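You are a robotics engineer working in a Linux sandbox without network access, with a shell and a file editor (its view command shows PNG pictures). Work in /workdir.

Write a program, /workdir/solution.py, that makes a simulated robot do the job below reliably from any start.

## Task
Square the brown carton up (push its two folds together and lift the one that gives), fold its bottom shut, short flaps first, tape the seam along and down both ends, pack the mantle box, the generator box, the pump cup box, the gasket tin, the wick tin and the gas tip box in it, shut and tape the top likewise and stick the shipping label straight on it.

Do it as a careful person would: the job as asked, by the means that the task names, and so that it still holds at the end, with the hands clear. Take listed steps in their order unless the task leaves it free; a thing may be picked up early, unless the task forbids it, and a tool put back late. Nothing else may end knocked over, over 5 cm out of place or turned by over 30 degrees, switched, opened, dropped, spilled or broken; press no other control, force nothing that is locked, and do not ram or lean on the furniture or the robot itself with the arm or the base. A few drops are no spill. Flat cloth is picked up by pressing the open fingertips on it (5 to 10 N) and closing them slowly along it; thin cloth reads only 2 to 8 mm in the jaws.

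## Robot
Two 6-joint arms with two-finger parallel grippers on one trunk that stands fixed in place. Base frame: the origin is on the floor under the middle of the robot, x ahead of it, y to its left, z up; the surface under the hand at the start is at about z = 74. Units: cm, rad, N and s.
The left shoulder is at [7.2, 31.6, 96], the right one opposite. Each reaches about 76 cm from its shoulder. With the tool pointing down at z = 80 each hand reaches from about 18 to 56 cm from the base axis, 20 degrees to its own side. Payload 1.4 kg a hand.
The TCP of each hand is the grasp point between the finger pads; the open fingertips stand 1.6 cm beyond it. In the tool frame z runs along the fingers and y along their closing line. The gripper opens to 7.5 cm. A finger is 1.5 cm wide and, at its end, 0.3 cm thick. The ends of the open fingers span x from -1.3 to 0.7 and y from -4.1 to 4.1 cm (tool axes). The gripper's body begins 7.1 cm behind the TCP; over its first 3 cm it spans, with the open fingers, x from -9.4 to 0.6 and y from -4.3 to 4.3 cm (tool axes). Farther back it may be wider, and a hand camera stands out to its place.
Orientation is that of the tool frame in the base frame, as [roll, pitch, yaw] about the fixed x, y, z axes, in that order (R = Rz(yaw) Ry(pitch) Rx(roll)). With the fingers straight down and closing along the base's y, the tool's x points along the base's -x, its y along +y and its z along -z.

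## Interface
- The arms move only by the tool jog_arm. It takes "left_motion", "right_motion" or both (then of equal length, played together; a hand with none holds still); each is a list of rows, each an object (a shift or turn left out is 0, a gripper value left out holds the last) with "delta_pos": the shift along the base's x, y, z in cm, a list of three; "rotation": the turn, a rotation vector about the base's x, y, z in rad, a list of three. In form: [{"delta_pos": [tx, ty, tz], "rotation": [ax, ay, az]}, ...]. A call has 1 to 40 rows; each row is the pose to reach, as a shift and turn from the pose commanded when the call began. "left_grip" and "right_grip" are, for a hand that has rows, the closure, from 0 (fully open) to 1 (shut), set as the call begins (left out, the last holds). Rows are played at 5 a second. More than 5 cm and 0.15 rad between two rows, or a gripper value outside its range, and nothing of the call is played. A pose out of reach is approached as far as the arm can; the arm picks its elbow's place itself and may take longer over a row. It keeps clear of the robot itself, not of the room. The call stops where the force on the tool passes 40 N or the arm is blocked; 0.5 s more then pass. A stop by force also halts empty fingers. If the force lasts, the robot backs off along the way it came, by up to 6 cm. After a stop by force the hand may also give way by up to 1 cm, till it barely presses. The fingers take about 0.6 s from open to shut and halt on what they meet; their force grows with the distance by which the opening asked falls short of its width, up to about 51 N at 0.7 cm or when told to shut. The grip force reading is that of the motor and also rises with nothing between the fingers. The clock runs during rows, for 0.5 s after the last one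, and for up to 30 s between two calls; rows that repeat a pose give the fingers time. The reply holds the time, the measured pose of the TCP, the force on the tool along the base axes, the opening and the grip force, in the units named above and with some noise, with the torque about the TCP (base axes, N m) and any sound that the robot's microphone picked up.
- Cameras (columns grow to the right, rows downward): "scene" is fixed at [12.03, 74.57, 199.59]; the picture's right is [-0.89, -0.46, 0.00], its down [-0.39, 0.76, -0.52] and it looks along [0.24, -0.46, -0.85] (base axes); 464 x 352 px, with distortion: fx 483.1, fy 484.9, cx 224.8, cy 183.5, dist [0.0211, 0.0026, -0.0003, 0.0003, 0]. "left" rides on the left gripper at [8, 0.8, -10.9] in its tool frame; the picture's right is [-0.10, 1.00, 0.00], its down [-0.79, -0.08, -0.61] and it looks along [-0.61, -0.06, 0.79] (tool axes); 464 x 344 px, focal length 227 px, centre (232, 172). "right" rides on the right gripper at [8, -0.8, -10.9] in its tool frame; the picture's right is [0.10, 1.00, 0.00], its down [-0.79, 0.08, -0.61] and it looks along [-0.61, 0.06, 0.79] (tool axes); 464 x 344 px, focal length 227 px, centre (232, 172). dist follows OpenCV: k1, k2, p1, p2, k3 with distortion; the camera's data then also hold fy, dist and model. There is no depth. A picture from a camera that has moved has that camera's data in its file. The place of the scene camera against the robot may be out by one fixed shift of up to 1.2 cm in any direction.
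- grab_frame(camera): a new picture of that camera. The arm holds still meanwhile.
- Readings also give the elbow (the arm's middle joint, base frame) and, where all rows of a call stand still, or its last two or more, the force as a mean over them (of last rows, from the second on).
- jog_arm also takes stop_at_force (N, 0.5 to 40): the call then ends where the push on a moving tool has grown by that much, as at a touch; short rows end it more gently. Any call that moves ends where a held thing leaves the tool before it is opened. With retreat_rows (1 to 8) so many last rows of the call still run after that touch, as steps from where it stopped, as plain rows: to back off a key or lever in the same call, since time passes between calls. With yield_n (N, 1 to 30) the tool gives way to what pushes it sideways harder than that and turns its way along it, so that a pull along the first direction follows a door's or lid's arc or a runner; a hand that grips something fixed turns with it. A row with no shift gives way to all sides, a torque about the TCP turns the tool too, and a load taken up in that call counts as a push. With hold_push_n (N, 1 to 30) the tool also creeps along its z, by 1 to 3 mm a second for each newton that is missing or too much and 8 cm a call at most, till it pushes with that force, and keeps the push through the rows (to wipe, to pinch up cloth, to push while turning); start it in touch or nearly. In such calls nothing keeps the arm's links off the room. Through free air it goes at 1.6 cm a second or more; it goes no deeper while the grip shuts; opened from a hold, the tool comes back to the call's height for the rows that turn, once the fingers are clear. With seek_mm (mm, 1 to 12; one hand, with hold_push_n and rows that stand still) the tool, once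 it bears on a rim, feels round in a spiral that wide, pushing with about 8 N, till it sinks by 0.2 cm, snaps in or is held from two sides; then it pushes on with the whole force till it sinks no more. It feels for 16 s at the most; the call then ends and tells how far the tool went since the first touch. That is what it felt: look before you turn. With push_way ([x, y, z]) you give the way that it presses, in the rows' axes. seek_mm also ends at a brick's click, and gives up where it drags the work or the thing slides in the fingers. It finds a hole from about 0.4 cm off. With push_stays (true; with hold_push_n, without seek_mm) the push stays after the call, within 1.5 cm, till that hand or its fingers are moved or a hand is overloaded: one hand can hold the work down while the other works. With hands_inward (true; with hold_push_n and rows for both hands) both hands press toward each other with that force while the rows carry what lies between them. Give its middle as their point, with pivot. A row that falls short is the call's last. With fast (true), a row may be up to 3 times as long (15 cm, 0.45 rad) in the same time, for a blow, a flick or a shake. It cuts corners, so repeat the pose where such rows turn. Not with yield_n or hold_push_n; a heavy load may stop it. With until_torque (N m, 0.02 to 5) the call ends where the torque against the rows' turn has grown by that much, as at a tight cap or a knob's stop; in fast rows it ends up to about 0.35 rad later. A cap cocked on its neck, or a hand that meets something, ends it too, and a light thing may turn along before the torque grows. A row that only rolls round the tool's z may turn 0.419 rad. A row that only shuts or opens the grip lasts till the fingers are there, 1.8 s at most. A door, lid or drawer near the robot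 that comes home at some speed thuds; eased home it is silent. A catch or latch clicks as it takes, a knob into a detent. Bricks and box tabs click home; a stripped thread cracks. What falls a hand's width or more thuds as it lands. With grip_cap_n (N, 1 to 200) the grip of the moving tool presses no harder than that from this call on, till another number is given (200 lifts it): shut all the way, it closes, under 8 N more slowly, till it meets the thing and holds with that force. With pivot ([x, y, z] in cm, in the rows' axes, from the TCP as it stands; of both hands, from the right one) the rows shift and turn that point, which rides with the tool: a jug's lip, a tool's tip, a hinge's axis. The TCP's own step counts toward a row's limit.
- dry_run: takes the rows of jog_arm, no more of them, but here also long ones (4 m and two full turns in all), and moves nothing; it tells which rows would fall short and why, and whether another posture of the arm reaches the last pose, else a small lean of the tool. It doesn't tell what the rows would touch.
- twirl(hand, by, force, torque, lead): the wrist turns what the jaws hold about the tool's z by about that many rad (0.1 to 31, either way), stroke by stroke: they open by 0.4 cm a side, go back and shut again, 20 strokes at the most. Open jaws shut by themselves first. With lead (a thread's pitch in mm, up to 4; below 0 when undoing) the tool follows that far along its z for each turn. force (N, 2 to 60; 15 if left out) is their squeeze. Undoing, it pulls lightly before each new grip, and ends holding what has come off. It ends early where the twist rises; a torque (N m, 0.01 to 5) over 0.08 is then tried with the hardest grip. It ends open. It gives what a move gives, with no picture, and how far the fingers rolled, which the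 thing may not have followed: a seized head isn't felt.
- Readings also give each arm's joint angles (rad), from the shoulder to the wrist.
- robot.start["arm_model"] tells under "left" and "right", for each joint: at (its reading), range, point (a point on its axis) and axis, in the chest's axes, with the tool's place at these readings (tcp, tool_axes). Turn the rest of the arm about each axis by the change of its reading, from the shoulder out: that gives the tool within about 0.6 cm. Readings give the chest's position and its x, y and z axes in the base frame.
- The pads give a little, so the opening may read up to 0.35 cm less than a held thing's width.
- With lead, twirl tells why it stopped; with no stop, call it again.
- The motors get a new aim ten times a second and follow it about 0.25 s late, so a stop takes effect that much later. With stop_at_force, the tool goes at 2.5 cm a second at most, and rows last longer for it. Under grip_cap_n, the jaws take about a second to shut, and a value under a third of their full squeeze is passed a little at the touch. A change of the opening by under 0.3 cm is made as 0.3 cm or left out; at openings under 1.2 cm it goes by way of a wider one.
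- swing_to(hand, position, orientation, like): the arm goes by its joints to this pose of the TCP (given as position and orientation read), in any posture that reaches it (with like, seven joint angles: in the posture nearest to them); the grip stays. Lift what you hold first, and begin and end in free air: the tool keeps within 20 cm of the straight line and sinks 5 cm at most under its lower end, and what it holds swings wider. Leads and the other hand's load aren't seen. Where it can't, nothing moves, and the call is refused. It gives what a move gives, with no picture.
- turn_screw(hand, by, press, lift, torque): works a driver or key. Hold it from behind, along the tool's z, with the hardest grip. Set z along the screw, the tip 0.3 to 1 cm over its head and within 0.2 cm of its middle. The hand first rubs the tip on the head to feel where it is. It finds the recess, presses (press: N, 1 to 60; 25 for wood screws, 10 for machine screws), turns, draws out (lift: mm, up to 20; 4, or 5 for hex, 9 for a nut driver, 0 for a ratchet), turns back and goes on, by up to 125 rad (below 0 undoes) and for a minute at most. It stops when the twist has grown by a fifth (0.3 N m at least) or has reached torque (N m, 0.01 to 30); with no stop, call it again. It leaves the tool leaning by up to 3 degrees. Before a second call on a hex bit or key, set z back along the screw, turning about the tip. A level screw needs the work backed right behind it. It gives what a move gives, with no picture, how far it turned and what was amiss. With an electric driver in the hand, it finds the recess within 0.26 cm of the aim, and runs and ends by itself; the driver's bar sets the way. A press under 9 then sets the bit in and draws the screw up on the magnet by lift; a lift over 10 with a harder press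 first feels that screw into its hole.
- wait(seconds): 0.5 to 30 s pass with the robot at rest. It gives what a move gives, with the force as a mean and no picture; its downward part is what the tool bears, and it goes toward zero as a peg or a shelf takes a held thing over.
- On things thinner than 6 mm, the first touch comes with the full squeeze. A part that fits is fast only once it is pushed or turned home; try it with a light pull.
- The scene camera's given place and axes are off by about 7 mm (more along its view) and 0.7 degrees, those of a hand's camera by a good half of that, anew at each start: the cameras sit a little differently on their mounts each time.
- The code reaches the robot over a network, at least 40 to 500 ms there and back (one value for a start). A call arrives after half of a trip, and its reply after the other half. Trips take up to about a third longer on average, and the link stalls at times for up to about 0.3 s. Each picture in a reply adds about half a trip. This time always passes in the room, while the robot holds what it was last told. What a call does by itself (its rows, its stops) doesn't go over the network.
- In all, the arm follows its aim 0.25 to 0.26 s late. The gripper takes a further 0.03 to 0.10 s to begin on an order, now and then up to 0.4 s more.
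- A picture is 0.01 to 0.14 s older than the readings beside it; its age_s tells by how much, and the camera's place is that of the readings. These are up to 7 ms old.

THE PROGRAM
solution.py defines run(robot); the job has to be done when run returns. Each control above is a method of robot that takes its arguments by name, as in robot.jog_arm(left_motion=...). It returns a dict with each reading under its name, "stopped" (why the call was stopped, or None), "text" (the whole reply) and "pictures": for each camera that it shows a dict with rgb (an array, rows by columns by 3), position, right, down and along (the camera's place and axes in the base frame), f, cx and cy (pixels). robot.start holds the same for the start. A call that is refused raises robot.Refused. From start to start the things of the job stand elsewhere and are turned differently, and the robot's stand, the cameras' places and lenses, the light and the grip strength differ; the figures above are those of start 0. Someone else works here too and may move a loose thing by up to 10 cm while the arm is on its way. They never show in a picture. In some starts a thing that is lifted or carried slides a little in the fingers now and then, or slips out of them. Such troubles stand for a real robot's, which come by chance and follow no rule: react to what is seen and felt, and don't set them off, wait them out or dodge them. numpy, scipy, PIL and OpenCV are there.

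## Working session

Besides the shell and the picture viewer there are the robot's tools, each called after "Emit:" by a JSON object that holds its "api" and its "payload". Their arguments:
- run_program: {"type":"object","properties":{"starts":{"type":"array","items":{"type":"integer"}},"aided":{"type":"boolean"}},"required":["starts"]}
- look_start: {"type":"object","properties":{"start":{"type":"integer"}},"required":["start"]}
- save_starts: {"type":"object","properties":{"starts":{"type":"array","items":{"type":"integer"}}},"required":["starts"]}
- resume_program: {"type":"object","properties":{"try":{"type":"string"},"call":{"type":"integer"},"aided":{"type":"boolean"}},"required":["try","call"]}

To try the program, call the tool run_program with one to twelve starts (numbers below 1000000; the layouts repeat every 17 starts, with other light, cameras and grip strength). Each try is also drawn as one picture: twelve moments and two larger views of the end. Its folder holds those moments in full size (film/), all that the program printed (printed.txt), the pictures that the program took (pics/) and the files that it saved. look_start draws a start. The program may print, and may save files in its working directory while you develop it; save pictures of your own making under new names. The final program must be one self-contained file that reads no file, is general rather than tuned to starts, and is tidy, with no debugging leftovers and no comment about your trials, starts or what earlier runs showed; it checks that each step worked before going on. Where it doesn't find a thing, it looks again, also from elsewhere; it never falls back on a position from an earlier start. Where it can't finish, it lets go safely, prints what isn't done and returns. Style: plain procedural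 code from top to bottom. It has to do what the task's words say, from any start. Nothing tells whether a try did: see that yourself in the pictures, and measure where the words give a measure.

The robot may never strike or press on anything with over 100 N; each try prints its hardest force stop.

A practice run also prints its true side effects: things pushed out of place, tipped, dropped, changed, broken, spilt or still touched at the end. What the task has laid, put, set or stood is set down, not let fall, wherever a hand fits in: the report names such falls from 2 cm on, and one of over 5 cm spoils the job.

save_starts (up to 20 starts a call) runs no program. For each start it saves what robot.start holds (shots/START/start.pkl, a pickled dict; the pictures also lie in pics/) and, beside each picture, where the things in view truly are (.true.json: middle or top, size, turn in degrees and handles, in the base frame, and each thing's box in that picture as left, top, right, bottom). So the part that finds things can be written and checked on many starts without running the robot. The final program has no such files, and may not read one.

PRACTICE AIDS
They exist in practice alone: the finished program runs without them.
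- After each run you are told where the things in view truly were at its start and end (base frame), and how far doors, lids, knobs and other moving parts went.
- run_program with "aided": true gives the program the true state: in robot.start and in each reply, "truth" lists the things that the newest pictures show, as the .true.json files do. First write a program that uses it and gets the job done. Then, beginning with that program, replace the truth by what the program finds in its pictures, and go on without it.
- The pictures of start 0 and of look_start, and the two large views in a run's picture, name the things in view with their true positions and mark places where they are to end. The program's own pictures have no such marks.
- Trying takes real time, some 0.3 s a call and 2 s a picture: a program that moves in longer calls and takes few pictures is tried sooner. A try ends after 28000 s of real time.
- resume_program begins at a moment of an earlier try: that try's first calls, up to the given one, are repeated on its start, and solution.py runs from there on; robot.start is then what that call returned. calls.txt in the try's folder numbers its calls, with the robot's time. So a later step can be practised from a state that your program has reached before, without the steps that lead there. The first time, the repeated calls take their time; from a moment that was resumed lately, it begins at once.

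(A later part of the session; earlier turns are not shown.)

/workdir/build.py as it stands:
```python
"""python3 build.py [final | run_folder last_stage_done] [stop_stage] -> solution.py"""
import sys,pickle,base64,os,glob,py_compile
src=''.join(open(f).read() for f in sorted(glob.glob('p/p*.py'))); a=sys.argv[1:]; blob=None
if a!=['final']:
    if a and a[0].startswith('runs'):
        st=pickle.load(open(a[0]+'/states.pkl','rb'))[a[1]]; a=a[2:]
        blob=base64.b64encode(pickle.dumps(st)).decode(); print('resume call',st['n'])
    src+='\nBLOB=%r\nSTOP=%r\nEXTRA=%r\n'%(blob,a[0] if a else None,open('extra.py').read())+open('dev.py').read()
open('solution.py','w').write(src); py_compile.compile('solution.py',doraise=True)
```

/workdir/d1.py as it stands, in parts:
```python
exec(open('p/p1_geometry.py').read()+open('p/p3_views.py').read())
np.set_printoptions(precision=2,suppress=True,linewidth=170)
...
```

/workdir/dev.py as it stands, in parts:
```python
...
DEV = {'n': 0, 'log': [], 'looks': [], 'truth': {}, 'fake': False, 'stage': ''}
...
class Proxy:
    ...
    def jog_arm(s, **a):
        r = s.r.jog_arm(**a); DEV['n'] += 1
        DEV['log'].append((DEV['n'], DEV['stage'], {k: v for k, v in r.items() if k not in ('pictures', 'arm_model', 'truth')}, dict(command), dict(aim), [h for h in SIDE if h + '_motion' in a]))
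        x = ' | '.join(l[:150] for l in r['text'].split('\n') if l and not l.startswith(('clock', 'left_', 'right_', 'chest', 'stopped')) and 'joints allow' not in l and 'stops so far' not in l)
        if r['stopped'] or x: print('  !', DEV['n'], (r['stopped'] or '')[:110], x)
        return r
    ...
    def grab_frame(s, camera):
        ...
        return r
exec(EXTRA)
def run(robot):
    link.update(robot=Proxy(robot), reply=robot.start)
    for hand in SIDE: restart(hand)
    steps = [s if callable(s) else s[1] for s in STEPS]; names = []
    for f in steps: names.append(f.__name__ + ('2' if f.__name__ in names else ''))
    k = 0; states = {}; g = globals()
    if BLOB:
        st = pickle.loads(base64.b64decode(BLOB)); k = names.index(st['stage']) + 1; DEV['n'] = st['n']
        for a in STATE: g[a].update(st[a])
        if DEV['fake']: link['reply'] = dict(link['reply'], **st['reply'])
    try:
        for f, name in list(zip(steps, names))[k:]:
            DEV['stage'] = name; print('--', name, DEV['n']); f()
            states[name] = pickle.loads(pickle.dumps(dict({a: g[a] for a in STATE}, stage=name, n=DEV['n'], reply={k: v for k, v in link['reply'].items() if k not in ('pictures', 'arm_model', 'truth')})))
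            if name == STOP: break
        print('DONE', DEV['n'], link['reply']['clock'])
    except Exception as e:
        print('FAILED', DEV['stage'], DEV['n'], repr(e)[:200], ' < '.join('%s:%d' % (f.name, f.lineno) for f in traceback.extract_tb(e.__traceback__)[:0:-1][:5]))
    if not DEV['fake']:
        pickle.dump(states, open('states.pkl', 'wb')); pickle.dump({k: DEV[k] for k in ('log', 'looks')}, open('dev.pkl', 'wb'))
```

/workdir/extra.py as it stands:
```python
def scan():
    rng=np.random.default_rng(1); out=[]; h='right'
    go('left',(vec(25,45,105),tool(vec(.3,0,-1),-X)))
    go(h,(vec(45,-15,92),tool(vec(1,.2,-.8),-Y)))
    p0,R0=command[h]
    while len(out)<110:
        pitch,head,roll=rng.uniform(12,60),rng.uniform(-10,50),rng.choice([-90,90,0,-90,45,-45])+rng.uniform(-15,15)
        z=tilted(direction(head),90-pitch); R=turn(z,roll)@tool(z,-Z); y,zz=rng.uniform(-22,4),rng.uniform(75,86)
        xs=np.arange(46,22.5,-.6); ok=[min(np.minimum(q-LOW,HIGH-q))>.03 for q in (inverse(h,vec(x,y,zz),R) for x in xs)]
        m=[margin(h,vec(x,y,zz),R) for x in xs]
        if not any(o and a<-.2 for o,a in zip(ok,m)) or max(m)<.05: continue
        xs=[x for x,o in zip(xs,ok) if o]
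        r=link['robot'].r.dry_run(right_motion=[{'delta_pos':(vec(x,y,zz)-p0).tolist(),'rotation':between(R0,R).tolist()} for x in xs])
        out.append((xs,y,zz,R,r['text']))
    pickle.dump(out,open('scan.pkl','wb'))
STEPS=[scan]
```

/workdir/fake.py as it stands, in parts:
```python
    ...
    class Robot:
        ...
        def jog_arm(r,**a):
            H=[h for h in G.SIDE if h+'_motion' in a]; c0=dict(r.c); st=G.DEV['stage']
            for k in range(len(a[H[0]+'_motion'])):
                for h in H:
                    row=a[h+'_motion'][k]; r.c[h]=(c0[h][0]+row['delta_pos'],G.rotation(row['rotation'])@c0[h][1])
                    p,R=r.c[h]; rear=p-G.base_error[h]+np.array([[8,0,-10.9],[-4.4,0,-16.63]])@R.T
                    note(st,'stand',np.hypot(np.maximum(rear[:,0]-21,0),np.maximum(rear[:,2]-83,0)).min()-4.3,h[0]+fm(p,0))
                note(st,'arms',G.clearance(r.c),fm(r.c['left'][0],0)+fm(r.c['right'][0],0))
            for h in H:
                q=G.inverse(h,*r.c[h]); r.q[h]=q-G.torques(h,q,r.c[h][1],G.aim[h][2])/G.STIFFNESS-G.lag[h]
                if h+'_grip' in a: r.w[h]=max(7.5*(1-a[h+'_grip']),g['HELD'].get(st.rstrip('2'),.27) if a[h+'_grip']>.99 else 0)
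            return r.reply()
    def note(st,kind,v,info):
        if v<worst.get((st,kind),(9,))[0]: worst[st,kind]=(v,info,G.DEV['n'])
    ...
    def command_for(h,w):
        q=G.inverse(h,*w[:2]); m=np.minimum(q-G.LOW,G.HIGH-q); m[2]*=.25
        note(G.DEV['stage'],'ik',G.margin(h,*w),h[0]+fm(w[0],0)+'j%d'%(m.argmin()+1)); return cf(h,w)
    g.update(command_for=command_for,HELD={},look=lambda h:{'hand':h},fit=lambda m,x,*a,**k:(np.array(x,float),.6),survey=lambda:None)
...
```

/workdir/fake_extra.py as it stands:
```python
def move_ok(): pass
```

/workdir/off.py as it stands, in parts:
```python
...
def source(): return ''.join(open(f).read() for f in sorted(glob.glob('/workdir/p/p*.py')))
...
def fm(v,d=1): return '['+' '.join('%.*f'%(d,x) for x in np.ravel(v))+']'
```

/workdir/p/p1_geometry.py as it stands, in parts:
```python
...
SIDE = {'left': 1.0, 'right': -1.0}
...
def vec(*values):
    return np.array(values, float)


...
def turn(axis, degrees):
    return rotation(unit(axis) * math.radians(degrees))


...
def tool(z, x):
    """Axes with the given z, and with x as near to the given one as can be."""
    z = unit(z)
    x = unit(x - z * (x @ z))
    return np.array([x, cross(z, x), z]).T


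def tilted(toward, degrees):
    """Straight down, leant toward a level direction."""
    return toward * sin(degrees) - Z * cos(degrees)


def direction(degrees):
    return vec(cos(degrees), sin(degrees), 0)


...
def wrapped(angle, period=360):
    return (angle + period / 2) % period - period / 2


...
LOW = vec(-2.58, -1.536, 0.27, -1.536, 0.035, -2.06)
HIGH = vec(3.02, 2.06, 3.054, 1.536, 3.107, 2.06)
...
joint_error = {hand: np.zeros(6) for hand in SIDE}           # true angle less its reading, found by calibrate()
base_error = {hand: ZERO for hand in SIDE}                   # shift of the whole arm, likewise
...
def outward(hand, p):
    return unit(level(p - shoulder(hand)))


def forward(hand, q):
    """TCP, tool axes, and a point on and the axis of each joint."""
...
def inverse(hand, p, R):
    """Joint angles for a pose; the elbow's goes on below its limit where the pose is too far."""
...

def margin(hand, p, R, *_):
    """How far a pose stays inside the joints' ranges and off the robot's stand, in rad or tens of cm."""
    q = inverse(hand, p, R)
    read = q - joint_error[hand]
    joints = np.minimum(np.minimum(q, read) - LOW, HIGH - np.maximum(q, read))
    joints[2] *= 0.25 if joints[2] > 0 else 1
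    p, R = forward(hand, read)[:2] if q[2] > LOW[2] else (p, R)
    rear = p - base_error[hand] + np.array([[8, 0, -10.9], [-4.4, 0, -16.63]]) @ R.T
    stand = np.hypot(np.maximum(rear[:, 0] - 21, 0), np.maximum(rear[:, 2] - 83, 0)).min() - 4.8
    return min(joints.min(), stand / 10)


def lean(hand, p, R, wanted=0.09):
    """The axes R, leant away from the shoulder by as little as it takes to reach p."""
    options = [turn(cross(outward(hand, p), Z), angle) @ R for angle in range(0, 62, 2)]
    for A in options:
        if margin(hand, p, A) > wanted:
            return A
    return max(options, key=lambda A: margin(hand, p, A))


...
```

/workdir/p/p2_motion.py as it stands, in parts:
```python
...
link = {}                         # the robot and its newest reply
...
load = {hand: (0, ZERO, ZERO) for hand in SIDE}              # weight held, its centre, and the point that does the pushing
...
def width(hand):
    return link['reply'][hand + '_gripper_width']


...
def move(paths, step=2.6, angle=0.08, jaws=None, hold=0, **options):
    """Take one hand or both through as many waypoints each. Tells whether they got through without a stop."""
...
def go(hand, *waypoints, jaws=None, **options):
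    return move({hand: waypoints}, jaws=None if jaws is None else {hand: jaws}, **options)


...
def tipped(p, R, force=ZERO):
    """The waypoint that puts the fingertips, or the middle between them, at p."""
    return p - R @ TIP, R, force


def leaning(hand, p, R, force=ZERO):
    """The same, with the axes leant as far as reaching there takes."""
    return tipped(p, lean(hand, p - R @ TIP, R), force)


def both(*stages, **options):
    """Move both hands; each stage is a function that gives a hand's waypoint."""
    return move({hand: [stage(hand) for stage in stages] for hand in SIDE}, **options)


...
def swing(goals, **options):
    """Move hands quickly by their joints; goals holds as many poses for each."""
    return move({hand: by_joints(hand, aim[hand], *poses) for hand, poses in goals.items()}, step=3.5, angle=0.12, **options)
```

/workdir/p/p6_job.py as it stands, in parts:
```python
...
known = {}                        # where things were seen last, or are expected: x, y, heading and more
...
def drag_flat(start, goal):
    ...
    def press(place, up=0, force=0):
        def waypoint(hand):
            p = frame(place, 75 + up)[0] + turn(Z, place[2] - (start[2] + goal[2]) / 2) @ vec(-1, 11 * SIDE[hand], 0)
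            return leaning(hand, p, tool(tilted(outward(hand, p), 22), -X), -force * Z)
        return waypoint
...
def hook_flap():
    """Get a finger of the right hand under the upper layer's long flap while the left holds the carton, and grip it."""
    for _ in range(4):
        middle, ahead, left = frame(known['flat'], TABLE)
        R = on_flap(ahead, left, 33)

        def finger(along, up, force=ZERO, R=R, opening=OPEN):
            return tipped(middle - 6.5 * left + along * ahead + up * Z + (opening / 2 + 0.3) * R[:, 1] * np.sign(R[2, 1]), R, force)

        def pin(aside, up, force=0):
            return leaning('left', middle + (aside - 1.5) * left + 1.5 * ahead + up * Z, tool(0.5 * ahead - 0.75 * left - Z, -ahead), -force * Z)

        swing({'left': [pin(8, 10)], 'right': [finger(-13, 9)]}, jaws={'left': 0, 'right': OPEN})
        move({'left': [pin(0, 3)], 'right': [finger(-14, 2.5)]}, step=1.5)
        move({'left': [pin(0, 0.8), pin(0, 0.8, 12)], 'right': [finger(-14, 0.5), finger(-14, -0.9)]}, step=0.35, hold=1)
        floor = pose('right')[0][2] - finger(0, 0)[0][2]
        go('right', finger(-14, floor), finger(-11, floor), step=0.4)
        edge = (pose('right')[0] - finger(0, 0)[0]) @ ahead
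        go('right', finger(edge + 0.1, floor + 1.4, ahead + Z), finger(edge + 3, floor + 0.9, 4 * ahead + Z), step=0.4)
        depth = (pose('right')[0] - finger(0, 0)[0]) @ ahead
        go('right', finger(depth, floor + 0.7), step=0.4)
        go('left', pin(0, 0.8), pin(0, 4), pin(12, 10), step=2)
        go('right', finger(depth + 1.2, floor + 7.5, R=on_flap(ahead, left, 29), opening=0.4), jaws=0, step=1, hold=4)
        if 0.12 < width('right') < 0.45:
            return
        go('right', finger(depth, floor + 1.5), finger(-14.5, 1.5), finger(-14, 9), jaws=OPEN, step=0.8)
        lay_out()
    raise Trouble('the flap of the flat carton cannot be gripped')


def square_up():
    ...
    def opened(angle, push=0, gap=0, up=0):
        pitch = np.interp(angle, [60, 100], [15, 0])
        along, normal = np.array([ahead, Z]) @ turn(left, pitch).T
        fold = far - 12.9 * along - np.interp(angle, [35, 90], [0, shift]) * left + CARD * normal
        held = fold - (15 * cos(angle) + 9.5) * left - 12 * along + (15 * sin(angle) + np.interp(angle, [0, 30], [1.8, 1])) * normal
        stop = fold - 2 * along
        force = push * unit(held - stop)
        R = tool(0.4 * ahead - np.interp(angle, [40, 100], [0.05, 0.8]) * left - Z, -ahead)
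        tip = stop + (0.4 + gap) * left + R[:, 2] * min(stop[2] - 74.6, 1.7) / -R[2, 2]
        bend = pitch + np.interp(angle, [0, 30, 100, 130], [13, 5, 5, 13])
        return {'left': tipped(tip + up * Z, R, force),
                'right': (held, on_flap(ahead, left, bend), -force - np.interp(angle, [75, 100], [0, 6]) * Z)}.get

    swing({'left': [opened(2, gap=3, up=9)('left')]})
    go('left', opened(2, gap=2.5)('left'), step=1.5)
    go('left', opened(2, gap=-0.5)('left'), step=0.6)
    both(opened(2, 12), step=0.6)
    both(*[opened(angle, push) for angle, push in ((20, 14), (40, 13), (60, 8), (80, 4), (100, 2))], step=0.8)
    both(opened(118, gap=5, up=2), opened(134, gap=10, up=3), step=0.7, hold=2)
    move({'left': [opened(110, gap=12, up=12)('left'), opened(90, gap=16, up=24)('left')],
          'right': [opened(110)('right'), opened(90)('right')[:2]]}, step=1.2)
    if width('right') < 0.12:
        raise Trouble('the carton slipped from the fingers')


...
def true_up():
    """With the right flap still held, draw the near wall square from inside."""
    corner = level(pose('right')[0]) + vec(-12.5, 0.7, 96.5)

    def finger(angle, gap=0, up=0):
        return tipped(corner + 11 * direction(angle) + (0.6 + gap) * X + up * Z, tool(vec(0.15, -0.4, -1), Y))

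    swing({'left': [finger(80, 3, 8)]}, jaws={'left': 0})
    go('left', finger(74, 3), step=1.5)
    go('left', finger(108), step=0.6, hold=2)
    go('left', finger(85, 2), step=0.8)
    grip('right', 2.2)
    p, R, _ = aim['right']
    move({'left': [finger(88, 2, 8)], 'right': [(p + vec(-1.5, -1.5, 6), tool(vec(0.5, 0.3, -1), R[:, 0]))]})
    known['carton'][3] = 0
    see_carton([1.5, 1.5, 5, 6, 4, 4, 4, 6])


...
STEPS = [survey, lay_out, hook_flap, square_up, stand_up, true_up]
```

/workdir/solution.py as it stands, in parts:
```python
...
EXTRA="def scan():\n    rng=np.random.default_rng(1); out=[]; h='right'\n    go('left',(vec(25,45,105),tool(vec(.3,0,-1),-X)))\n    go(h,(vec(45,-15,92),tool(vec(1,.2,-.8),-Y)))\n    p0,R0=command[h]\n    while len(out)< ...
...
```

```bash
cd /workdir && cat > t.py <<'EOF'
from off import *
import re
from scipy.optimize import least_squares
exec(source())
O=pickle.load(open('runs/115_start1/scan.pkl','rb')); D=[]
for xs,y,z,R,t in O:
    m=re.search(r'\(row (\d+): ([^;]*)',t)
    if not m or 'body' not in m.group(2) or int(m.group(1))==1: print('--',t[:60] if not m else m.group(0),len(xs)); continue
    k=int(m.group(1))-1; D.append((vec(xs[k]+.3,y,z),R))
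def pts(p,R):
    J=forward('right',inverse('right',p,R))[2]; return p+R@vec(8,-.8,-10.9),J[4],J[3],p+R@vec(-3,0,-9)
def d(P): return np.hypot(max(P[0]-21,0),max(P[2]-83,0))
rows=sorted([(d(c),d(w),d(j),d(b),c,w,j,p) for p,R in D for c,w,j,b in [pts(p,R)]],key=lambda r:r[0]-r[1])
for r in rows[::2]: print(fm(r[:4]),'cam',fm(r[4]),'wr',fm(r[5]),'j4',fm(r[6]),'tcp',fm(r[7]))
EOF
python3 t.py
```

```text
-- every row is in reach 25
-- every row is in reach 19
-- every row is in reach 29
-- every row is in reach 25
-- every row is in reach 24
-- every row is in reach 26
-- every row is in reach 33
-- every row is in reach 27
-- every row is in reach 20
-- (row 5: joint 4 at its end (1 is at the shoulder) 16
-- every row is in reach 25
-- every row is in reach 24
-- every row is in reach 26
-- every row is in reach 24
-- every row is in reach 18
[0.8 14.3 19.9 10.2] cam [18.4 -13.3 83.8] wr [20.7 -13.1 97.3] j4 [17.6 -16.7 102.9] tcp [31.9 -13.9 84.2]
[0.0 13.2 18.9 9.3] cam [18.4 -7.0 82.8] wr [20.8 -8.7 96.2] j4 [18.1 -12.6 101.9] tcp [31.9 -7.6 83.1]
[0.1 13.1 19.7 9.3] cam [18.4 -7.8 83.1] wr [21.6 -5.2 96.1] j4 [19.8 -8.1 102.7] tcp [31.9 -7.6 82.5]
[0.6 13.0 17.8 9.8] cam [19.1 -10.9 83.6] wr [25.8 -13.9 95.1] j4 [22.1 -16.9 100.8] tcp [31.9 -8.3 80.1]
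[2.3 14.3 19.5 10.4] cam [18.5 -7.5 85.3] wr [22.2 -13.0 97.3] j4 [18.6 -16.7 102.5] tcp [31.9 -8.4 83.8]
[2.8 14.4 20.0 9.2] cam [18.7 -12.0 85.8] wr [18.5 -4.7 97.4] j4 [16.4 -9.1 103.0] tcp [29.5 -4.0 84.2]
[1.0 12.5 18.2 7.4] cam [18.9 -9.6 84.0] wr [18.5 -2.3 95.5] j4 [16.5 -6.7 101.2] tcp [29.5 -1.3 82.4]
[1.1 12.2 17.6 8.6] cam [18.6 -16.7 84.1] wr [23.9 -23.3 94.9] j4 [19.5 -24.9 100.6] tcp [31.3 -19.1 79.9]
[1.5 12.5 19.4 7.9] cam [19.1 2.6 84.5] wr [23.6 -4.7 95.2] j4 [22.4 -6.3 102.3] tcp [30.1 -3.3 79.3]
[0.0 10.5 15.1 8.5] cam [18.7 -15.2 81.5] wr [27.2 -19.3 91.4] j4 [23.9 -21.0 97.8] tcp [30.7 -14.1 75.4]
[0.0 10.3 16.0 7.0] cam [18.6 -4.8 79.9] wr [19.5 -7.2 93.3] j4 [17.1 -11.2 99.0] tcp [31.9 -6.5 81.3]
[0.0 10.1 14.5 6.7] cam [19.2 -12.5 79.6] wr [20.4 -10.7 93.1] j4 [16.9 -15.5 97.5] tcp [31.3 -6.5 80.5]
[0.8 10.7 17.1 6.2] cam [18.8 -15.0 83.8] wr [19.7 -5.6 93.7] j4 [17.9 -8.8 100.1] tcp [30.1 -8.4 80.3]
[0.0 9.5 15.5 7.0] cam [18.5 -3.8 79.3] wr [22.3 -3.0 92.4] j4 [20.2 -6.6 98.5] tcp [31.9 -2.0 78.2]
[0.0 9.3 11.1 6.8] cam [19.2 -5.4 79.1] wr [17.4 -8.3 92.3] j4 [14.1 -14.7 94.1] tcp [30.1 0.3 84.6]
[1.9 10.9 17.3 4.0] cam [20.8 -10.9 84.9] wr [17.4 -1.2 93.9] j4 [16.1 -4.5 100.3] tcp [24.7 0.3 78.4]
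[2.9 11.7 18.4 6.4] cam [18.6 -5.6 85.9] wr [17.8 4.8 94.7] j4 [16.8 1.8 101.4] tcp [28.9 2.2 81.8]
[2.5 11.2 18.2 7.1] cam [19.0 -9.9 85.5] wr [20.5 0.6 94.2] j4 [19.5 -1.6 101.2] tcp [30.7 -4.5 81.3]
[0.0 8.5 11.3 8.1] cam [19.0 -13.2 79.8] wr [26.0 -19.2 89.9] j4 [20.8 -22.0 94.3] tcp [31.3 -7.9 78.0]
[0.0 8.3 14.0 4.8] cam [17.4 -11.9 77.8] wr [19.2 -13.7 91.3] j4 [16.2 -17.4 97.0] tcp [30.7 -14.1 78.6]
[0.0 8.2 14.3 5.2] cam [17.5 2.8 78.0] wr [15.1 5.6 91.2] j4 [14.1 1.6 97.3] tcp [30.1 3.8 83.0]
[0.0 8.0 14.9 4.1] cam [18.5 6.1 81.5] wr [20.1 -3.6 91.0] j4 [18.8 -6.0 97.9] tcp [29.5 -0.4 77.0]
[0.0 7.5 14.0 4.7] cam [18.7 -6.8 80.5] wr [17.8 2.5 90.5] j4 [16.5 -0.9 97.0] tcp [31.3 -1.9 80.8]
[0.0 7.3 13.3 4.1] cam [19.1 -4.6 81.3] wr [16.4 5.3 90.3] j4 [15.1 1.1 96.3] tcp [30.7 2.4 81.2]
[0.0 7.1 12.6 3.5] cam [16.5 -14.1 76.9] wr [19.1 -11.5 90.1] j4 [16.2 -15.6 95.6] tcp [29.5 -10.2 76.5]
[0.0 6.8 11.0 2.0] cam [20.7 -16.2 79.6] wr [15.1 -9.2 89.8] j4 [12.6 -14.7 94.0] tcp [27.1 -4.3 78.5]
[0.0 6.7 12.0 3.2] cam [16.7 -9.8 76.1] wr [17.6 -11.0 89.7] j4 [14.9 -15.4 95.0] tcp [30.1 -10.0 77.9]
[0.0 6.4 11.1 1.9] cam [16.8 -3.1 76.0] wr [16.4 -0.3 89.4] j4 [14.5 -5.7 94.1] tcp [28.3 3.9 77.7]
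[0.0 6.3 12.4 4.2] cam [19.0 -19.6 80.9] wr [18.9 -8.8 89.3] j4 [16.8 -12.3 95.4] tcp [31.3 -14.3 78.7]
[0.0 6.0 9.8 3.0] cam [17.5 -6.2 75.6] wr [15.2 -7.6 89.0] j4 [12.8 -13.5 92.8] tcp [30.1 -6.0 80.6]
[1.1 6.9 10.3 7.1] cam [19.0 -1.5 84.1] wr [23.5 -13.2 89.4] j4 [19.0 -17.6 93.3] tcp [31.9 -1.4 80.1]
[1.8 7.4 13.5 2.0] cam [20.9 -21.2 84.8] wr [15.6 -9.9 90.4] j4 [13.8 -13.6 96.5] tcp [27.7 -11.4 78.3]
[0.0 5.3 9.5 3.2] cam [19.5 -19.1 76.7] wr [17.4 -12.2 88.3] j4 [14.1 -17.3 92.5] tcp [31.3 -12.6 78.2]
[0.0 4.6 10.9 4.1] cam [19.1 -18.9 78.9] wr [19.3 -8.4 87.6] j4 [17.2 -11.8 93.9] tcp [31.3 -13.4 76.4]
[0.0 4.3 9.8 4.0] cam [18.9 -26.0 78.2] wr [19.2 -15.8 87.3] j4 [15.8 -19.4 92.8] tcp [31.3 -20.9 76.2]
[2.5 6.7 13.9 1.0] cam [19.9 -8.6 85.5] wr [16.3 4.0 89.7] j4 [15.8 2.3 96.9] tcp [27.1 -0.7 77.1]
[0.0 3.5 9.5 5.1] cam [20.3 -8.1 75.5] wr [19.7 0.1 86.5] j4 [17.9 -3.8 92.5] tcp [33.1 -3.9 76.4]
[5.4 7.4 11.5 3.4] cam [25.4 -16.5 86.1] wr [14.9 -8.8 90.4] j4 [12.5 -14.5 94.5] tcp [28.9 -4.2 81.6]
[1.7 1.2 6.5 7.0] cam [22.7 -5.0 72.8] wr [21.3 2.5 84.2] j4 [19.1 -2.2 89.5] tcp [35.5 -1.4 75.2]
[7.3 6.3 12.3 1.0] cam [27.8 -22.3 85.5] wr [17.3 -14.5 89.3] j4 [14.8 -18.0 95.3] tcp [28.3 -12.4 76.2]
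[6.6 4.3 7.9 5.4] cam [27.6 -13.4 83.1] wr [19.3 -3.4 87.3] j4 [16.4 -9.1 90.9] tcp [34.9 -2.4 80.1]
[8.3 5.3 10.7 1.5] cam [29.2 -10.6 83.9] wr [17.8 -4.5 88.3] j4 [15.7 -9.1 93.7] tcp [28.9 0.6 76.2]
[7.5 4.1 3.4 11.2] cam [28.5 -19.8 80.4] wr [25.1 -6.9 83.3] j4 [20.8 -12.0 86.4] tcp [40.3 -13.3 78.5]
[6.9 2.2 6.8 7.4] cam [27.9 -22.2 81.2] wr [22.0 -10.5 84.9] j4 [18.5 -14.7 89.8] tcp [36.1 -13.1 75.4]
[10.4 4.0 4.3 11.0] cam [31.3 -24.7 84.2] wr [25.0 -12.7 83.3] j4 [20.4 -16.8 87.3] tcp [40.3 -17.5 77.1]
[11.6 3.2 4.7 10.2] cam [32.5 -9.2 84.4] wr [23.8 1.4 84.5] j4 [20.5 -4.4 87.7] tcp [40.3 0.7 79.6]
[12.1 2.8 6.6 7.7] cam [33.1 -14.6 82.5] wr [22.5 -6.6 85.4] j4 [18.9 -11.6 89.6] tcp [36.7 -3.1 76.4]
[17.0 4.0 4.2 9.9] cam [37.8 -11.4 85.2] wr [24.8 -7.3 84.3] j4 [20.5 -12.6 87.2] tcp [39.1 0.3 78.5]
```

```bash
cd /workdir && python3 - <<'EOF'
s=open('p/p1_geometry.py').read()
a=s.index('def margin('); b=s.index('def lean(')
s=s[:a]+'''def stand_room(hand, q):
    """How far the camera and the wrist stay off the robot's stand, beyond what the controller insists on."""
    p, R, points, _ = forward(hand, q)
    parts = np.vstack([p + R @ vec(8, 0, -10.9), points[3:5]]) - base_error[hand]
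    return (np.hypot(np.maximum(parts[:, 0] - 14.7, 0), np.maximum(parts[:, 2] - 85, 0)) - (4.3, 6.3, 5.4)).min()


def margin(hand, p, R, *_):
    """How far a pose stays inside the joints' ranges and off the robot's stand, in rad or tens of cm."""
    q = inverse(hand, p, R)
    read = q - joint_error[hand]
    joints = np.minimum(np.minimum(q, read) - LOW, HIGH - np.maximum(q, read))
    joints[2] *= 0.25 if joints[2] > 0 else 1
    return min(joints.min(), stand_room(hand, read) / 10)


'''+s[b:]
open('p/p1_geometry.py','w').write(s)
s=open('fake.py').read()
a=s.index("p,R=r.c[h]; rear="); b=s.index("note(st,'arms'")
s=s[:a]+"note(st,'stand',G.stand_room(h,G.inverse(h,*r.c[h])),h[0]+fm(r.c[h][0],0))\n                "+s[b:]
s=s.replace("'j%d'%(m.argmin()+1))","('j%d'%(m.argmin()+1) if m.min()<G.margin(h,*w)+.08 else 'S'))")
open('fake.py','w').write(s)
EOF
cat > t.py <<'EOF'
from off import *
import re
exec(source())
O=pickle.load(open('runs/115_start1/scan.pkl','rb')); D=[];E=[]
for xs,y,z,R,t in O:
    m=re.search(r'\(row (\d+): ([^;]*)',t)
    if not m: E.append(stand_room('right',inverse('right',vec(xs[-1],y,z),R)))
    elif 'body' in m.group(2): D.append(stand_room('right',inverse('right',vec(xs[int(m.group(1))-1]+.3,y,z),R)))
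print(np.sort(D),np.sort(E))
EOF
python3 t.py; echo > extra.py
cat > fk.sh <<'EOF'
#!/bin/bash
st=$1; shift; L=(${@:-0 1 2 3 4 5 6 7 8 9 10 11 12 13 14 15 16}); n=$(( (${#L[@]}+1)/2 ))
export OMP_NUM_THREADS=1 OPENBLAS_NUM_THREADS=1; : > v/b.txt
python3 fake.py $st ${L[@]:0:$n} > v/a.txt 2>&1 & [ ${#L[@]} -gt 1 ] && python3 fake.py $st ${L[@]:$n} > v/b.txt 2>&1; wait; cat v/a.txt v/b.txt
EOF
chmod +x fk.sh; ./fk.sh true_up
```

```text
[-5.4  -2.65 -2.53 -2.3  -2.28 -1.78 -1.5  -1.5  -1.48 -1.43 -1.13 -0.9  -0.9  -0.88 -0.85 -0.8  -0.69 -0.6  -0.58 -0.58 -0.56 -0.55 -0.55 -0.54 -0.51 -0.51 -0.5  -0.49
 -0.49 -0.48 -0.48 -0.47 -0.45 -0.42 -0.42 -0.37 -0.36 -0.35 -0.35 -0.35 -0.34 -0.34 -0.32 -0.3  -0.29 -0.28 -0.27 -0.22 -0.22 -0.22 -0.2  -0.19 -0.18 -0.17 -0.17 -0.16
 -0.15 -0.14 -0.14 -0.14 -0.12 -0.1  -0.1  -0.1  -0.09 -0.07 -0.06 -0.04 -0.03 -0.01 -0.   -0.    0.    0.    0.01  0.05  0.05  0.06  0.07  0.08  0.1   0.1   0.14  0.21
  0.22  0.27  0.36  0.46  0.49  0.55  0.56  0.56  0.76  1.07  1.8 ] [-1.86 -1.24 -0.31 -0.08  0.16  0.41  0.97  2.22  2.29  2.61  2.69  3.04  3.1   3.36]
0 DONE 31 0 | hook_flap arms -0.15 [49 5 71][45 -4 79] | true_up arms -0.52 [42 0 107][46 -14 99]
1 FAILED true_up 24 Trouble('a pose is out of reach') move:296 < swing:358 < true_up:953 | hook_flap arms 0.09 [47 6 70][45 -3 78]
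2 DONE 31 0 | square_up arms 0.68 [52 2 83][44 -6 88] | true_up arms 0.38 [36 -1 100][44 -14 101]
3 DONE 31 0 | lay_out arms 0.25 [33 6 93][34 -13 93] | hook_flap arms -0.25 [47 5 93][47 -11 93] | true_up arms -0.19 [39 0 106][47 -14 99]
4 DONE 31 0 | square_up arms 0.53 [49 13 80][43 4 88] | true_up ik 0.02 l[38 -1 106]j4 | true_up arms 0.51 [39 2 106][45 -15 98]
5 DONE 31 0 | lay_out ik -0.11 r[30 -20 78]S | lay_out stand -2.54 r[28 -21 75] | hook_flap ik 0.00 r[38 -16 77]j3 | hook_flap arms 0.49 [49 -2 92][47 -16 91] | hook_flap stand -0.01 r[38 -16 78] | square_up arms -0.63 [53 1 83][45 -6 90] | true_up arms 0.14 [41 1 106][46 -14 99]
6 DONE 31 0 | hook_flap arms -0.14 [49 2 70][45 -8 79] | square_up arms -0.12 [52 9 81][44 1 89] | true_up arms -0.32 [41 0 107][46 -14 99]
7 DONE 31 0 | lay_out arms 0.61 [47 2 96][45 -16 95] | hook_flap arms 0.64 [48 2 93][46 -14 92] | square_up arms -0.65 [52 3 82][44 -5 89] | true_up arms 0.07 [36 -1 100][45 -14 101]
8 DONE 31 0 | hook_flap arms 0.39 [49 -1 70][45 -9 79] | square_up arms 0.30 [51 7 81][44 -1 89] | true_up arms 0.23 [36 -2 100][46 -14 101]
9 DONE 31 0 | square_up arms -0.29 [53 2 83][44 -4 89] | true_up arms 0.14 [42 1 106][45 -14 98]
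10 DONE 31 0
11 DONE 31 0 | hook_flap arms 0.49 [48 6 71][45 -3 78] | true_up arms -0.10 [41 0 106][45 -14 98]
12 DONE 31 0 | hook_flap arms -0.40 [48 11 70][45 2 79] | true_up arms 0.14 [41 3 106][45 -12 99]
13 DONE 31 0 | hook_flap arms 0.17 [50 -4 72][45 -12 79] | square_up arms 0.55 [52 4 82][44 -3 90] | true_up arms -0.03 [41 1 107][47 -14 99]
14 DONE 31 0 | hook_flap arms 0.03 [48 4 71][45 -4 79] | true_up arms 0.37 [41 0 106][46 -14 99]
15 DONE 31 0 | hook_flap arms 0.26 [49 4 71][45 -4 79] | true_up arms 0.37 [37 -2 100][46 -14 101]
16 DONE 31 0 | hook_flap ik -0.03 r[38 -15 77]S | hook_flap arms 0.14 [49 -6 71][45 -14 79] | hook_flap stand -0.30 r[39 -14 78] | square_up arms -0.74 [52 1 83][45 -6 90] | true_up arms 0.09 [41 1 107][47 -13 99]
```

```bash
cd /workdir && cat > sub.py <<'EOF'
def sub(f,*pairs):
    s=open(f).read()
    for a,b in zip(pairs[::2],pairs[1::2]):
        assert s.count(a)==1,(f,a,s.count(a)); s=s.replace(a,b)
    open(f,'w').write(s)
def redef(f,name,text):
    """replace the top-level function name by text"""
    import re
    s=open(f).read(); m=re.search(r'^def %s\(.*?(?=^\S)'%name,s+'\n#',re.S|re.M); assert m,name
    open(f,'w').write(s[:m.start()]+text.strip('\n')+('\n\n\n' if text.strip() else '')+s[m.end():])
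J='p/p6_job.py'
EOF
python3 - <<'EOF'
from sub import *
sub(J,"middle + (aside - 1.5) * left + 1.5 * ahead + up * Z, tool(0.5 * ahead - 0.75 * left - Z, -ahead)","middle + (aside - 0.5) * left + 2.5 * ahead + up * Z, tool(0.45 * ahead - 0.9 * left - Z, -ahead)",
"[pin(8, 10)], 'right': [finger(-13, 9)]","[pin(12, 10)], 'right': [finger(-13, 9)]",
"""    both(opened(118, gap=5, up=2), opened(134, gap=10, up=3), step=0.7, hold=2)
    move({'left': [opened(110, gap=12, up=12)('left'), opened(90, gap=16, up=24)('left')],
          'right': [opened(110)('right'), opened(90)('right')[:2]]}, step=1.2)
""","""    go('left', opened(100, gap=4, up=3)('left'), opened(100, gap=17, up=14)('left'))
    go('right', opened(118)('right'), opened(134)('right'), step=0.7, hold=2)
    go('right', opened(110)('right'), opened(90)('right')[:2], step=1.2)
""",
"return tipped(corner + 11 * direction(angle) + (0.6 + gap) * X + up * Z, tool(vec(0.15, -0.4, -1), Y))",
"return leaning('left', corner + 11.5 * direction(angle) + (0.6 + gap) * X + up * vec(0, 0.6, 1), tool(vec(0.1, -0.5, -1), Y))",
"swing({'left': [finger(80, 3, 8)]}","swing({'left': [finger(80, 3, 7)]}",
"finger(88, 2, 8)","finger(88, 2, 7)",
"turn(Z, place[2] - (start[2] + goal[2]) / 2) @ vec(-1, 11 * SIDE[hand], 0)","turn(Z, place[2] - (start[2] + goal[2]) / 2) @ vec(0, 13 * SIDE[hand], 0)",
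"tool(tilted(outward(hand, p), 22), -X), -force * Z)","tool(tilted(outward(hand, p), 10), -X), -force * Z)")
EOF
./fk.sh true_up
```

```text
0 DONE 32 0
1 DONE 32 0 | true_up arms 0.52 [37 0 97][48 -14 99]
2 DONE 32 0 | square_up arms 0.68 [52 2 83][44 -6 88]
3 DONE 32 0 | lay_out arms 0.41 [33 7 93][34 -14 93]
4 DONE 32 0 | square_up arms 0.53 [49 13 80][43 4 88]
5 DONE 32 0 | hook_flap ik 0.00 r[38 -16 77]j3 | hook_flap stand -0.01 r[38 -16 78] | square_up arms -0.63 [53 1 83][45 -6 90]
6 DONE 32 0 | square_up arms -0.12 [52 9 81][44 1 89]
7 DONE 32 0 | square_up arms -0.65 [52 3 82][44 -5 89]
8 DONE 32 0 | square_up arms 0.30 [51 7 81][44 -1 89]
9 DONE 32 0 | square_up arms -0.29 [53 2 83][44 -4 89]
10 DONE 32 0
11 DONE 32 0
12 DONE 32 0
13 DONE 32 0 | square_up arms 0.55 [52 4 82][44 -3 90]
14 DONE 32 0
15 DONE 32 0
16 DONE 32 0 | hook_flap ik -0.03 r[38 -15 77]S | hook_flap stand -0.30 r[39 -14 78] | square_up arms -0.74 [52 1 83][45 -6 90]
```

```bash
cd /workdir && python3 - <<'EOF'
from sub import *
sub(J,"(80, 4), (100, 2))], step=0.8)","(80, 4), (90, 2))], step=0.8)",
"go('left', opened(100, gap=4, up=3)('left'), opened(100, gap=17, up=14)('left'))","go('left', opened(90, gap=5, up=3)('left'), opened(90, gap=17, up=14)('left'))",
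"go('right', opened(118)('right'), opened(134)('right'), step=0.7, hold=2)","go('right', *[opened(angle)('right') for angle in (104, 118, 134)], step=0.7, hold=2)",
"np.interp(angle, [40, 100], [0.05, 0.8])","np.interp(angle, [40, 90], [0.05, 0.8])",
"np.interp(angle, [75, 100], [0, 6])","np.interp(angle, [70, 90], [0, 6])",
"np.interp(angle, [60, 100], [15, 0])","np.interp(angle, [55, 90], [15, 0])")
s=open('dev.py').read()
s=s.replace("exec(EXTRA)","""LOG = []
def log(*a): LOG.append('%d ' % DEV['n'] + ' '.join(map(str, a)))
exec(EXTRA)""").replace("print('--', name, DEV['n']); f()","log('--', name); f()").replace("        pickle.dump(states,","        open('log.txt', 'w').write('\\n'.join(LOG) + '\\n'); pickle.dump(states,")
s=s.replace("if r['stopped'] or x: print('  !', DEV['n'], (r['stopped'] or '')[:110], x)","if r['stopped'] or x: log('!', (r['stopped'] or '')[:110], x)")
s=s.replace("print('DONE', DEV['n'], link['reply']['clock'])","print('DONE', DEV['n'], link['reply']['clock']); log('DONE')")
s=s.replace("        print('FAILED', DEV['stage'],","        log('FAILED', repr(e)[:100]); print('FAILED', DEV['stage'],")
open('dev.py','w').write(s)
EOF
cat > extra.py <<'EOF'
def wrap(name, after, before=None):
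    g = globals(); f = g[name]
    def w(*a, **k):
        if before: before(*a, **k)
        r = f(*a, **k); after(r, *a, **k); return r
    w.__name__ = name; g[name] = w
    for i, s in enumerate(STEPS):
        if s is f: STEPS[i] = w
def true_carton(T=None):
    T = DEV['truth'] if T is None else T; up = known.get('rim', 92) < 88; end = 'top' if up else 'bottom'
    now = lambda n: T.get('brown carton ' + n, {}).get('now', np.nan)
    t = now('left wall'); t = 180 - now('back wall') if np.isnan(t) else t; sh = (t - 90) * (-1 if up else 1)
    fl = [now('%s %s flap' % (k, end)) for k in (('left', 'right') if up else ('right', 'left')) + ('front', 'back')]
    if 'brown carton' not in T: return np.r_[np.nan, np.nan, np.nan, sh, fl], np.nan
    o = T['brown carton']; yaw = wrapped(o['yaw'], 180); c = np.array(o['centre']) - 7.67 * direction(yaw + 90 + np.nan_to_num(sh))
    return np.r_[c[:2], yaw, sh, fl], c[2]
SC = [0]
wrap('fit', lambda r, *a, **k: SC.__setitem__(0, r[1]))
def _flat(r):
    o = DEV['truth'].get('brown carton inside'); log('flat', fm(r), '%.2f' % SC[0], 'true', o and fm(np.r_[(o['top'] + turn(Z, o['yaw']) @ vec(7.5, 4.45, 0))[:2], o['yaw'] + 90]))
wrap('see_flat', _flat)
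def _carton(r, *a, **k):
    t, z = true_carton(); log('carton', fm(r[:2]), fm(r[2:], 0), '%.2f' % SC[0], 'true', fm(t[:2]), fm(t[2:], 0), 'z%.1f' % z)
wrap('see_carton', _carton)
def peek(tag=''):
    link['robot'].grab_frame(camera='scene'); t, z = true_carton(); log('peek', tag, fm(t[:2]), fm(t[2:], 0), 'z%.1f' % z, 'w%.2f' % width('right'))
for n in ('hook_flap', 'square_up', 'stand_up'): wrap(n, lambda r, n=n: peek(n))
EOF
./fk.sh true_up; python3 build.py
cat > lg.sh <<'EOF'
#!/bin/bash
# lg.sh RUN [grep pattern]: logs of a run
for d in $(ls -d runs/$1_start* | sort -t t -k3 -n); do echo "== $d"; grep -E "${2:-.}" $d/log.txt | grep -v -E '^[0-9]+ -- ' | cut -c1-${3:-170}; done
EOF
chmod +x lg.sh
```

```text
0 DONE 32 0
1 DONE 32 0 | true_up arms 0.52 [37 0 97][48 -14 99]
2 DONE 32 0 | square_up arms 0.68 [52 2 83][44 -6 88]
3 DONE 32 0 | lay_out arms 0.41 [33 7 93][34 -14 93]
4 DONE 32 0 | square_up arms 0.53 [49 13 80][43 4 88]
5 DONE 32 0 | hook_flap ik 0.00 r[38 -16 77]j3 | hook_flap stand -0.01 r[38 -16 78] | square_up arms -0.60 [53 1 83][44 -6 90]
6 DONE 32 0 | square_up arms -0.12 [52 9 81][44 1 89]
7 DONE 32 0 | square_up arms -0.65 [52 3 82][44 -5 89]
8 DONE 32 0 | square_up arms 0.30 [51 7 81][44 -1 89]
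9 DONE 32 0 | square_up arms -0.29 [53 2 83][44 -4 89]
10 DONE 32 0
11 DONE 32 0
12 DONE 32 0
13 DONE 32 0 | square_up arms 0.55 [52 4 82][44 -3 90]
14 DONE 32 0
15 DONE 32 0
16 DONE 32 0 | hook_flap ik -0.03 r[38 -15 77]S | hook_flap stand -0.30 r[39 -14 78] | square_up arms -0.74 [52 1 83][45 -6 90]
```

Emit:
{"api": "run_program", "payload": {"starts": [1,5,10,12], "aided": true}}

```text
start 1: the program ran to its end; ended at 148 s after 69 calls; force stops 0; side effects: none; picture: runs/116_start1/film.png
truly, at the start (base frame, cm): brown carton middle [51.4, 10.1, 74.2], turned -88.0 degrees; mantle box middle [43.4, 39.2, 76.7], turned 67.0 degrees; brown carton inside top [46.9, 9.9, 81.8], turned -88.0 degrees; generator box middle [63.7, 32.1, 76.4], turned 68.0 degrees; pump cup box middle [47.1, 49.1, 76.6], turned 72.0 degrees; gasket tin middle [53.0, 35.1, 76.4], turned 67.0 degrees; wick tin middle [56.9, 45.4, 76.8], turned 72.0 degrees; gas tip box middle [67.6, 42.4, 76.5], turned 72.0 degrees; shipping label middle [54.4, -39.9, 82.7], turned -89.0 degrees; brown carton back bottom flap middle [43.0, -5.2, 75.1], turned to 0.0 degrees (shut 90.0, open 0.0); brown carton front bottom flap middle [42.5, 9.8, 74.2], turned to 0.0 degrees (shut 90.0, open 0.0); brown carton left bottom flap middle [42.8, 13.3, 74.8], turned to 0.0 degrees (shut 90.0, open 0.0); brown carton back wall middle [51.9, -4.9, 75.1], turned to 178.0 degrees (shut 90.0, open 0.0); brown carton left wall middle [51.3, 13.6, 74.8], turned to 2.0 degrees (shut 90.0, open 0.0); brown carton back top flap middle [60.7, -4.7, 75.1], turned to 0.0 degrees (shut 90.0, open 0.0); red tape gun middle [53.5, -24.4, 78.1], turned 1.0 degrees
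truly, at the end (base frame, cm): brown carton middle [59.7, -8.2, 86.4], turned -176.0 degrees; mantle box middle [44.1, 39.5, 76.7], turned 72.0 degrees; brown carton inside top [60.2, -14.9, 92.2], turned -176.0 degrees; generator box middle [64.5, 33.6, 76.4], turned 71.0 degrees; pump cup box middle [47.0, 49.5, 76.6], turned 76.0 degrees; gasket tin middle [53.8, 36.0, 76.4], turned 71.0 degrees; wick tin middle [57.1, 46.5, 76.8], turned 75.0 degrees; gas tip box middle [67.8, 44.1, 76.5], turned 75.0 degrees; shipping label middle [54.4, -39.9, 82.7], turned -89.0 degrees; brown carton right bottom flap middle [42.0, -11.1, 95.4], turned to -1.4 degrees (shut 90.0, open 0.0); brown carton back bottom flap middle [46.6, -14.7, 96.4], turned to -6.8 degrees (shut 90.0, open 0.0); brown carton right wall middle [42.1, -12.7, 87.0], turned to 25.1 degrees (shut 90.0, open 0.0); brown carton back wall middle [46.7, -15.8, 87.7], turned to 154.9 degrees (shut 90.0, open 0.0); brown carton front bottom flap middle [59.6, -6.6, 95.2], turned to 0.0 degrees (shut 90.0, open 0.0); brown carton left bottom flap middle [64.2, -9.8, 95.4], turned to 0.0 degrees (shut 90.0, open 0.0); brown carton right top flap middle [42.3, -14.3, 78.7], turned to 1.3 degrees (shut 90.0, open 0.0)
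truly, parts that move: brown carton back bottom flap turns from 90 (shut) to 0 (open) degrees: 0 at the start, -20.1 to 0.2 on the way, -6.8 at the end; brown carton front bottom flap turns from 90 (shut) to 0 (open) degrees: 0 at the start, 0 to 0 on the way, 0 at the end; brown carton left bottom flap turns from 90 (shut) to 0 (open) degrees: 0 at the start, 0 to 0 on the way, 0 at the end; brown carton back wall turns from 90 (shut) to 0 (open) degrees: 178 at the start, 116.4 to 178 on the way, 154.9 at the end; brown carton left wall turns from 90 (shut) to 0 (open) degrees: 2 at the start, 2 to 63.6 on the way, 25.1 at the end; brown carton back top flap turns from 90 (shut) to 0 (open) degrees: 0 at the start, -5.2 to 0 on the way, -0.8 at the end; brown carton left top flap turns from 90 (shut) to 0 (open) degrees: 0 at the start, -1.7 to 0 on the way, -0.2 at the end; brown carton front top flap turns from 90 (shut) to 0 (open) degrees: 0 at the start, 0 to 2.2 on the way, 1.3 at the end
DONE 69 146.5

start 5: the program ran to its end; ended at 224 s after 101 calls; force stops 0; side effects: none; picture: runs/116_start5/film.png
truly, at the start (base frame, cm): brown carton middle [34.4, -1.7, 74.2], turned -103.0 degrees; mantle box middle [33.5, 19.3, 76.7], turned 123.0 degrees; brown carton inside top [30.0, -0.8, 81.8], turned -103.0 degrees; generator box middle [50.8, 32.1, 76.4], turned 123.0 degrees; pump cup box middle [27.4, 27.9, 76.6], turned 127.0 degrees; gasket tin middle [42.4, 24.9, 76.4], turned 123.0 degrees; wick tin middle [36.0, 33.9, 76.8], turned 127.0 degrees; gas tip box middle [44.4, 41.1, 76.5], turned 128.0 degrees; shipping label middle [39.8, -58.0, 82.7], turned -91.0 degrees; brown carton front bottom flap middle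 [25.7, 0.2, 74.2], turned to 0.0 degrees (shut 90.0, open 0.0); brown carton left bottom flap middle [26.9, 3.6, 74.8], turned to 0.0 degrees (shut 90.0, open 0.0); brown carton left wall middle [35.2, 1.7, 74.8], turned to 2.0 degrees (shut 90.0, open 0.0); brown carton back bottom flap middle [22.4, -14.4, 75.1], turned to 0.0 degrees (shut 90.0, open 0.0); brown carton back wall middle [31.1, -16.4, 75.1], turned to 178.0 degrees (shut 90.0, open 0.0); brown carton left top flap middle [43.4, -0.2, 74.8], turned to 0.0 degrees (shut 90.0, open 0.0); brown carton front top flap middle [43.1, -3.7, 74.2], turned to 0.0 degrees (shut 90.0, open 0.0)
truly, at the end (base frame, cm): brown carton middle [41.1, 1.7, 86.6], turned -175.0 degrees; mantle box middle [33.5, 19.3, 76.7], turned 123.0 degrees; brown carton inside top [41.7, -5.9, 91.1], turned -175.0 degrees; generator box middle [50.8, 32.1, 76.4], turned 123.0 degrees; pump cup box middle [27.4, 27.9, 76.6], turned 127.0 degrees; gasket tin middle [42.4, 24.9, 76.4], turned 123.0 degrees; wick tin middle [36.0, 33.9, 76.8], turned 127.0 degrees; gas tip box middle [44.4, 41.1, 76.5], turned 128.0 degrees; shipping label middle [39.8, -58.0, 82.7], turned -91.0 degrees; brown carton front bottom flap middle [41.1, 1.7, 95.5], turned to -0.1 degrees (shut 90.0, open 0.0); brown carton back bottom flap middle [43.2, -13.8, 95.5], turned to -5.0 degrees (shut 90.0, open 0.0); brown carton right bottom flap middle [30.9, -6.8, 95.1], turned to -1.3 degrees (shut 90.0, open 0.0); brown carton back wall middle [43.2, -13.5, 86.6], turned to 86.8 degrees (shut 90.0, open 0.0); brown carton left bottom flap middle [53.3, -5.0, 95.1], turned to -0.0 degrees (shut 90.0, open 0.0); brown carton right wall middle [31.0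, -6.8, 86.6], turned to 93.2 degrees (shut 90.0, open 0.0); brown carton left wall middle [53.3, -5.0, 86.6], turned to 93.2 degrees (shut 90.0, open 0.0)
truly, parts that move: brown carton front bottom flap turns from 90 (shut) to 0 (open) degrees: 0 at the start, -0.1 to 0.1 on the way, -0.1 at the end; brown carton left bottom flap turns from 90 (shut) to 0 (open) degrees: 0 at the start, 0 to 0 on the way, -0 at the end; brown carton left wall turns from 90 (shut) to 0 (open) degrees: 2 at the start, 2 to 135 on the way, 93.2 at the end; brown carton back bottom flap turns from 90 (shut) to 0 (open) degrees: 0 at the start, -11.5 to 0 on the way, -5 at the end; brown carton back wall turns from 90 (shut) to 0 (open) degrees: 178 at the start, 45 to 178 on the way, 86.8 at the end; brown carton left top flap turns from 90 (shut) to 0 (open) degrees: 0 at the start, -1.6 to 0 on the way, -1.3 at the end; brown carton front top flap turns from 90 (shut) to 0 (open) degrees: 0 at the start, 0 to 2.1 on the way, 1.3 at the end; brown carton back top flap turns from 90 (shut) to 0 (open) degrees: 0 at the start, -1.3 to 0 on the way, -1.3 at the end
DONE 101 223.5

start 10: the simulator could not run this start; take another

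start 12: the program ran to its end; ended at 190 s after 85 calls; force stops 0; side effects: none; picture: runs/116_start12/film.png
truly, at the start (base frame, cm): brown carton middle [48.1, 15.7, 74.2], turned -61.0 degrees; mantle box middle [52.2, 62.1, 76.7], turned -33.0 degrees; brown carton inside top [44.3, 13.5, 81.8], turned -61.0 degrees; generator box middle [41.5, 43.4, 76.4], turned -33.0 degrees; pump cup box middle [61.2, 56.7, 76.6], turned -29.0 degrees; gasket tin middle [46.3, 53.3, 76.4], turned -33.0 degrees; wick tin middle [55.8, 47.7, 76.8], turned -29.0 degrees; gas tip box middle [51.0, 37.7, 76.5], turned -28.0 degrees; shipping label middle [50.8, -36.5, 82.7], turned -86.0 degrees; brown carton left bottom flap middle [39.0, 14.6, 74.8], turned to 0.0 degrees (shut 90.0, open 0.0); brown carton front bottom flap middle [40.4, 11.3, 74.2], turned to 0.0 degrees (shut 90.0, open 0.0); brown carton back bottom flap middle [47.7, -1.8, 75.1], turned to 0.0 degrees (shut 90.0, open 0.0); brown carton left wall middle [46.4, 18.7, 74.8], turned to 2.0 degrees (shut 90.0, open 0.0); brown carton back wall middle [55.5, 2.6, 75.1], turned to 178.0 degrees (shut 90.0, open 0.0); brown carton left top flap middle [53.8, 22.9, 74.8], turned to 0.0 degrees (shut 90.0, open 0.0); red tape gun middle [49.1, -21.1, 78.1], turned 4.0 degrees
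truly, at the end (base frame, cm): brown carton middle [58.4, -6.0, 86.3], turned -176.0 degrees; mantle box middle [52.1, 63.0, 76.7], turned -32.0 degrees; brown carton inside top [58.8, -12.4, 92.4], turned -176.0 degrees; generator box middle [41.7, 44.1, 76.4], turned -32.0 degrees; pump cup box middle [61.1, 57.7, 76.6], turned -28.0 degrees; gasket tin middle [46.4, 54.2, 76.4], turned -32.0 degrees; wick tin middle [55.9, 48.7, 76.8], turned -28.0 degrees; gas tip box middle [51.2, 38.7, 76.5], turned -27.0 degrees; shipping label middle [50.8, -36.5, 82.7], turned -86.0 degrees; brown carton right bottom flap middle [40.4, -8.0, 95.2], turned to -1.3 degrees (shut 90.0, open 0.0); brown carton back bottom flap middle [44.8, -11.3, 96.4], turned to -7.2 degrees (shut 90.0, open 0.0); brown carton right wall middle [40.6, -10.1, 87.0], turned to 21.9 degrees (shut 90.0, open 0.0); brown carton back wall middle [44.9, -12.8, 87.7], turned to 158.1 degrees (shut 90.0, open 0.0); brown carton front bottom flap middle [58.2, -4.0, 95.0], turned to 0.1 degrees (shut 90.0, open 0.0); brown carton left bottom flap middle [62.6, -6.9, 95.3], turned to -0.0 degrees (shut 90.0, open 0.0); brown carton right top flap middle [40.8, -12.1, 78.7], turned to 0.9 degrees (shut 90.0, open 0.0)
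truly, parts that move: brown carton left bottom flap turns from 90 (shut) to 0 (open) degrees: 0 at the start, 0 to 0 on the way, -0 at the end; brown carton front bottom flap turns from 90 (shut) to 0 (open) degrees: 0 at the start, 0 to 0.1 on the way, 0.1 at the end; brown carton back bottom flap turns from 90 (shut) to 0 (open) degrees: 0 at the start, -21.4 to 0.6 on the way, -7.2 at the end; brown carton left wall turns from 90 (shut) to 0 (open) degrees: 2 at the start, 2 to 55.2 on the way, 21.8 at the end; brown carton back wall turns from 90 (shut) to 0 (open) degrees: 178 at the start, 124.8 to 178 on the way, 158.1 at the end; brown carton left top flap turns from 90 (shut) to 0 (open) degrees: 0 at the start, -1.7 to 0 on the way, -1.2 at the end; brown carton front top flap turns from 90 (shut) to 0 (open) degrees: 0 at the start, 0 to 2.2 on the way, 1.3 at the end; brown carton back top flap turns from 90 (shut) to 0 (open) degrees: 0 at the start, -5.5 to 0 on the way, -0.8 at the end
DONE 85 188.3
```

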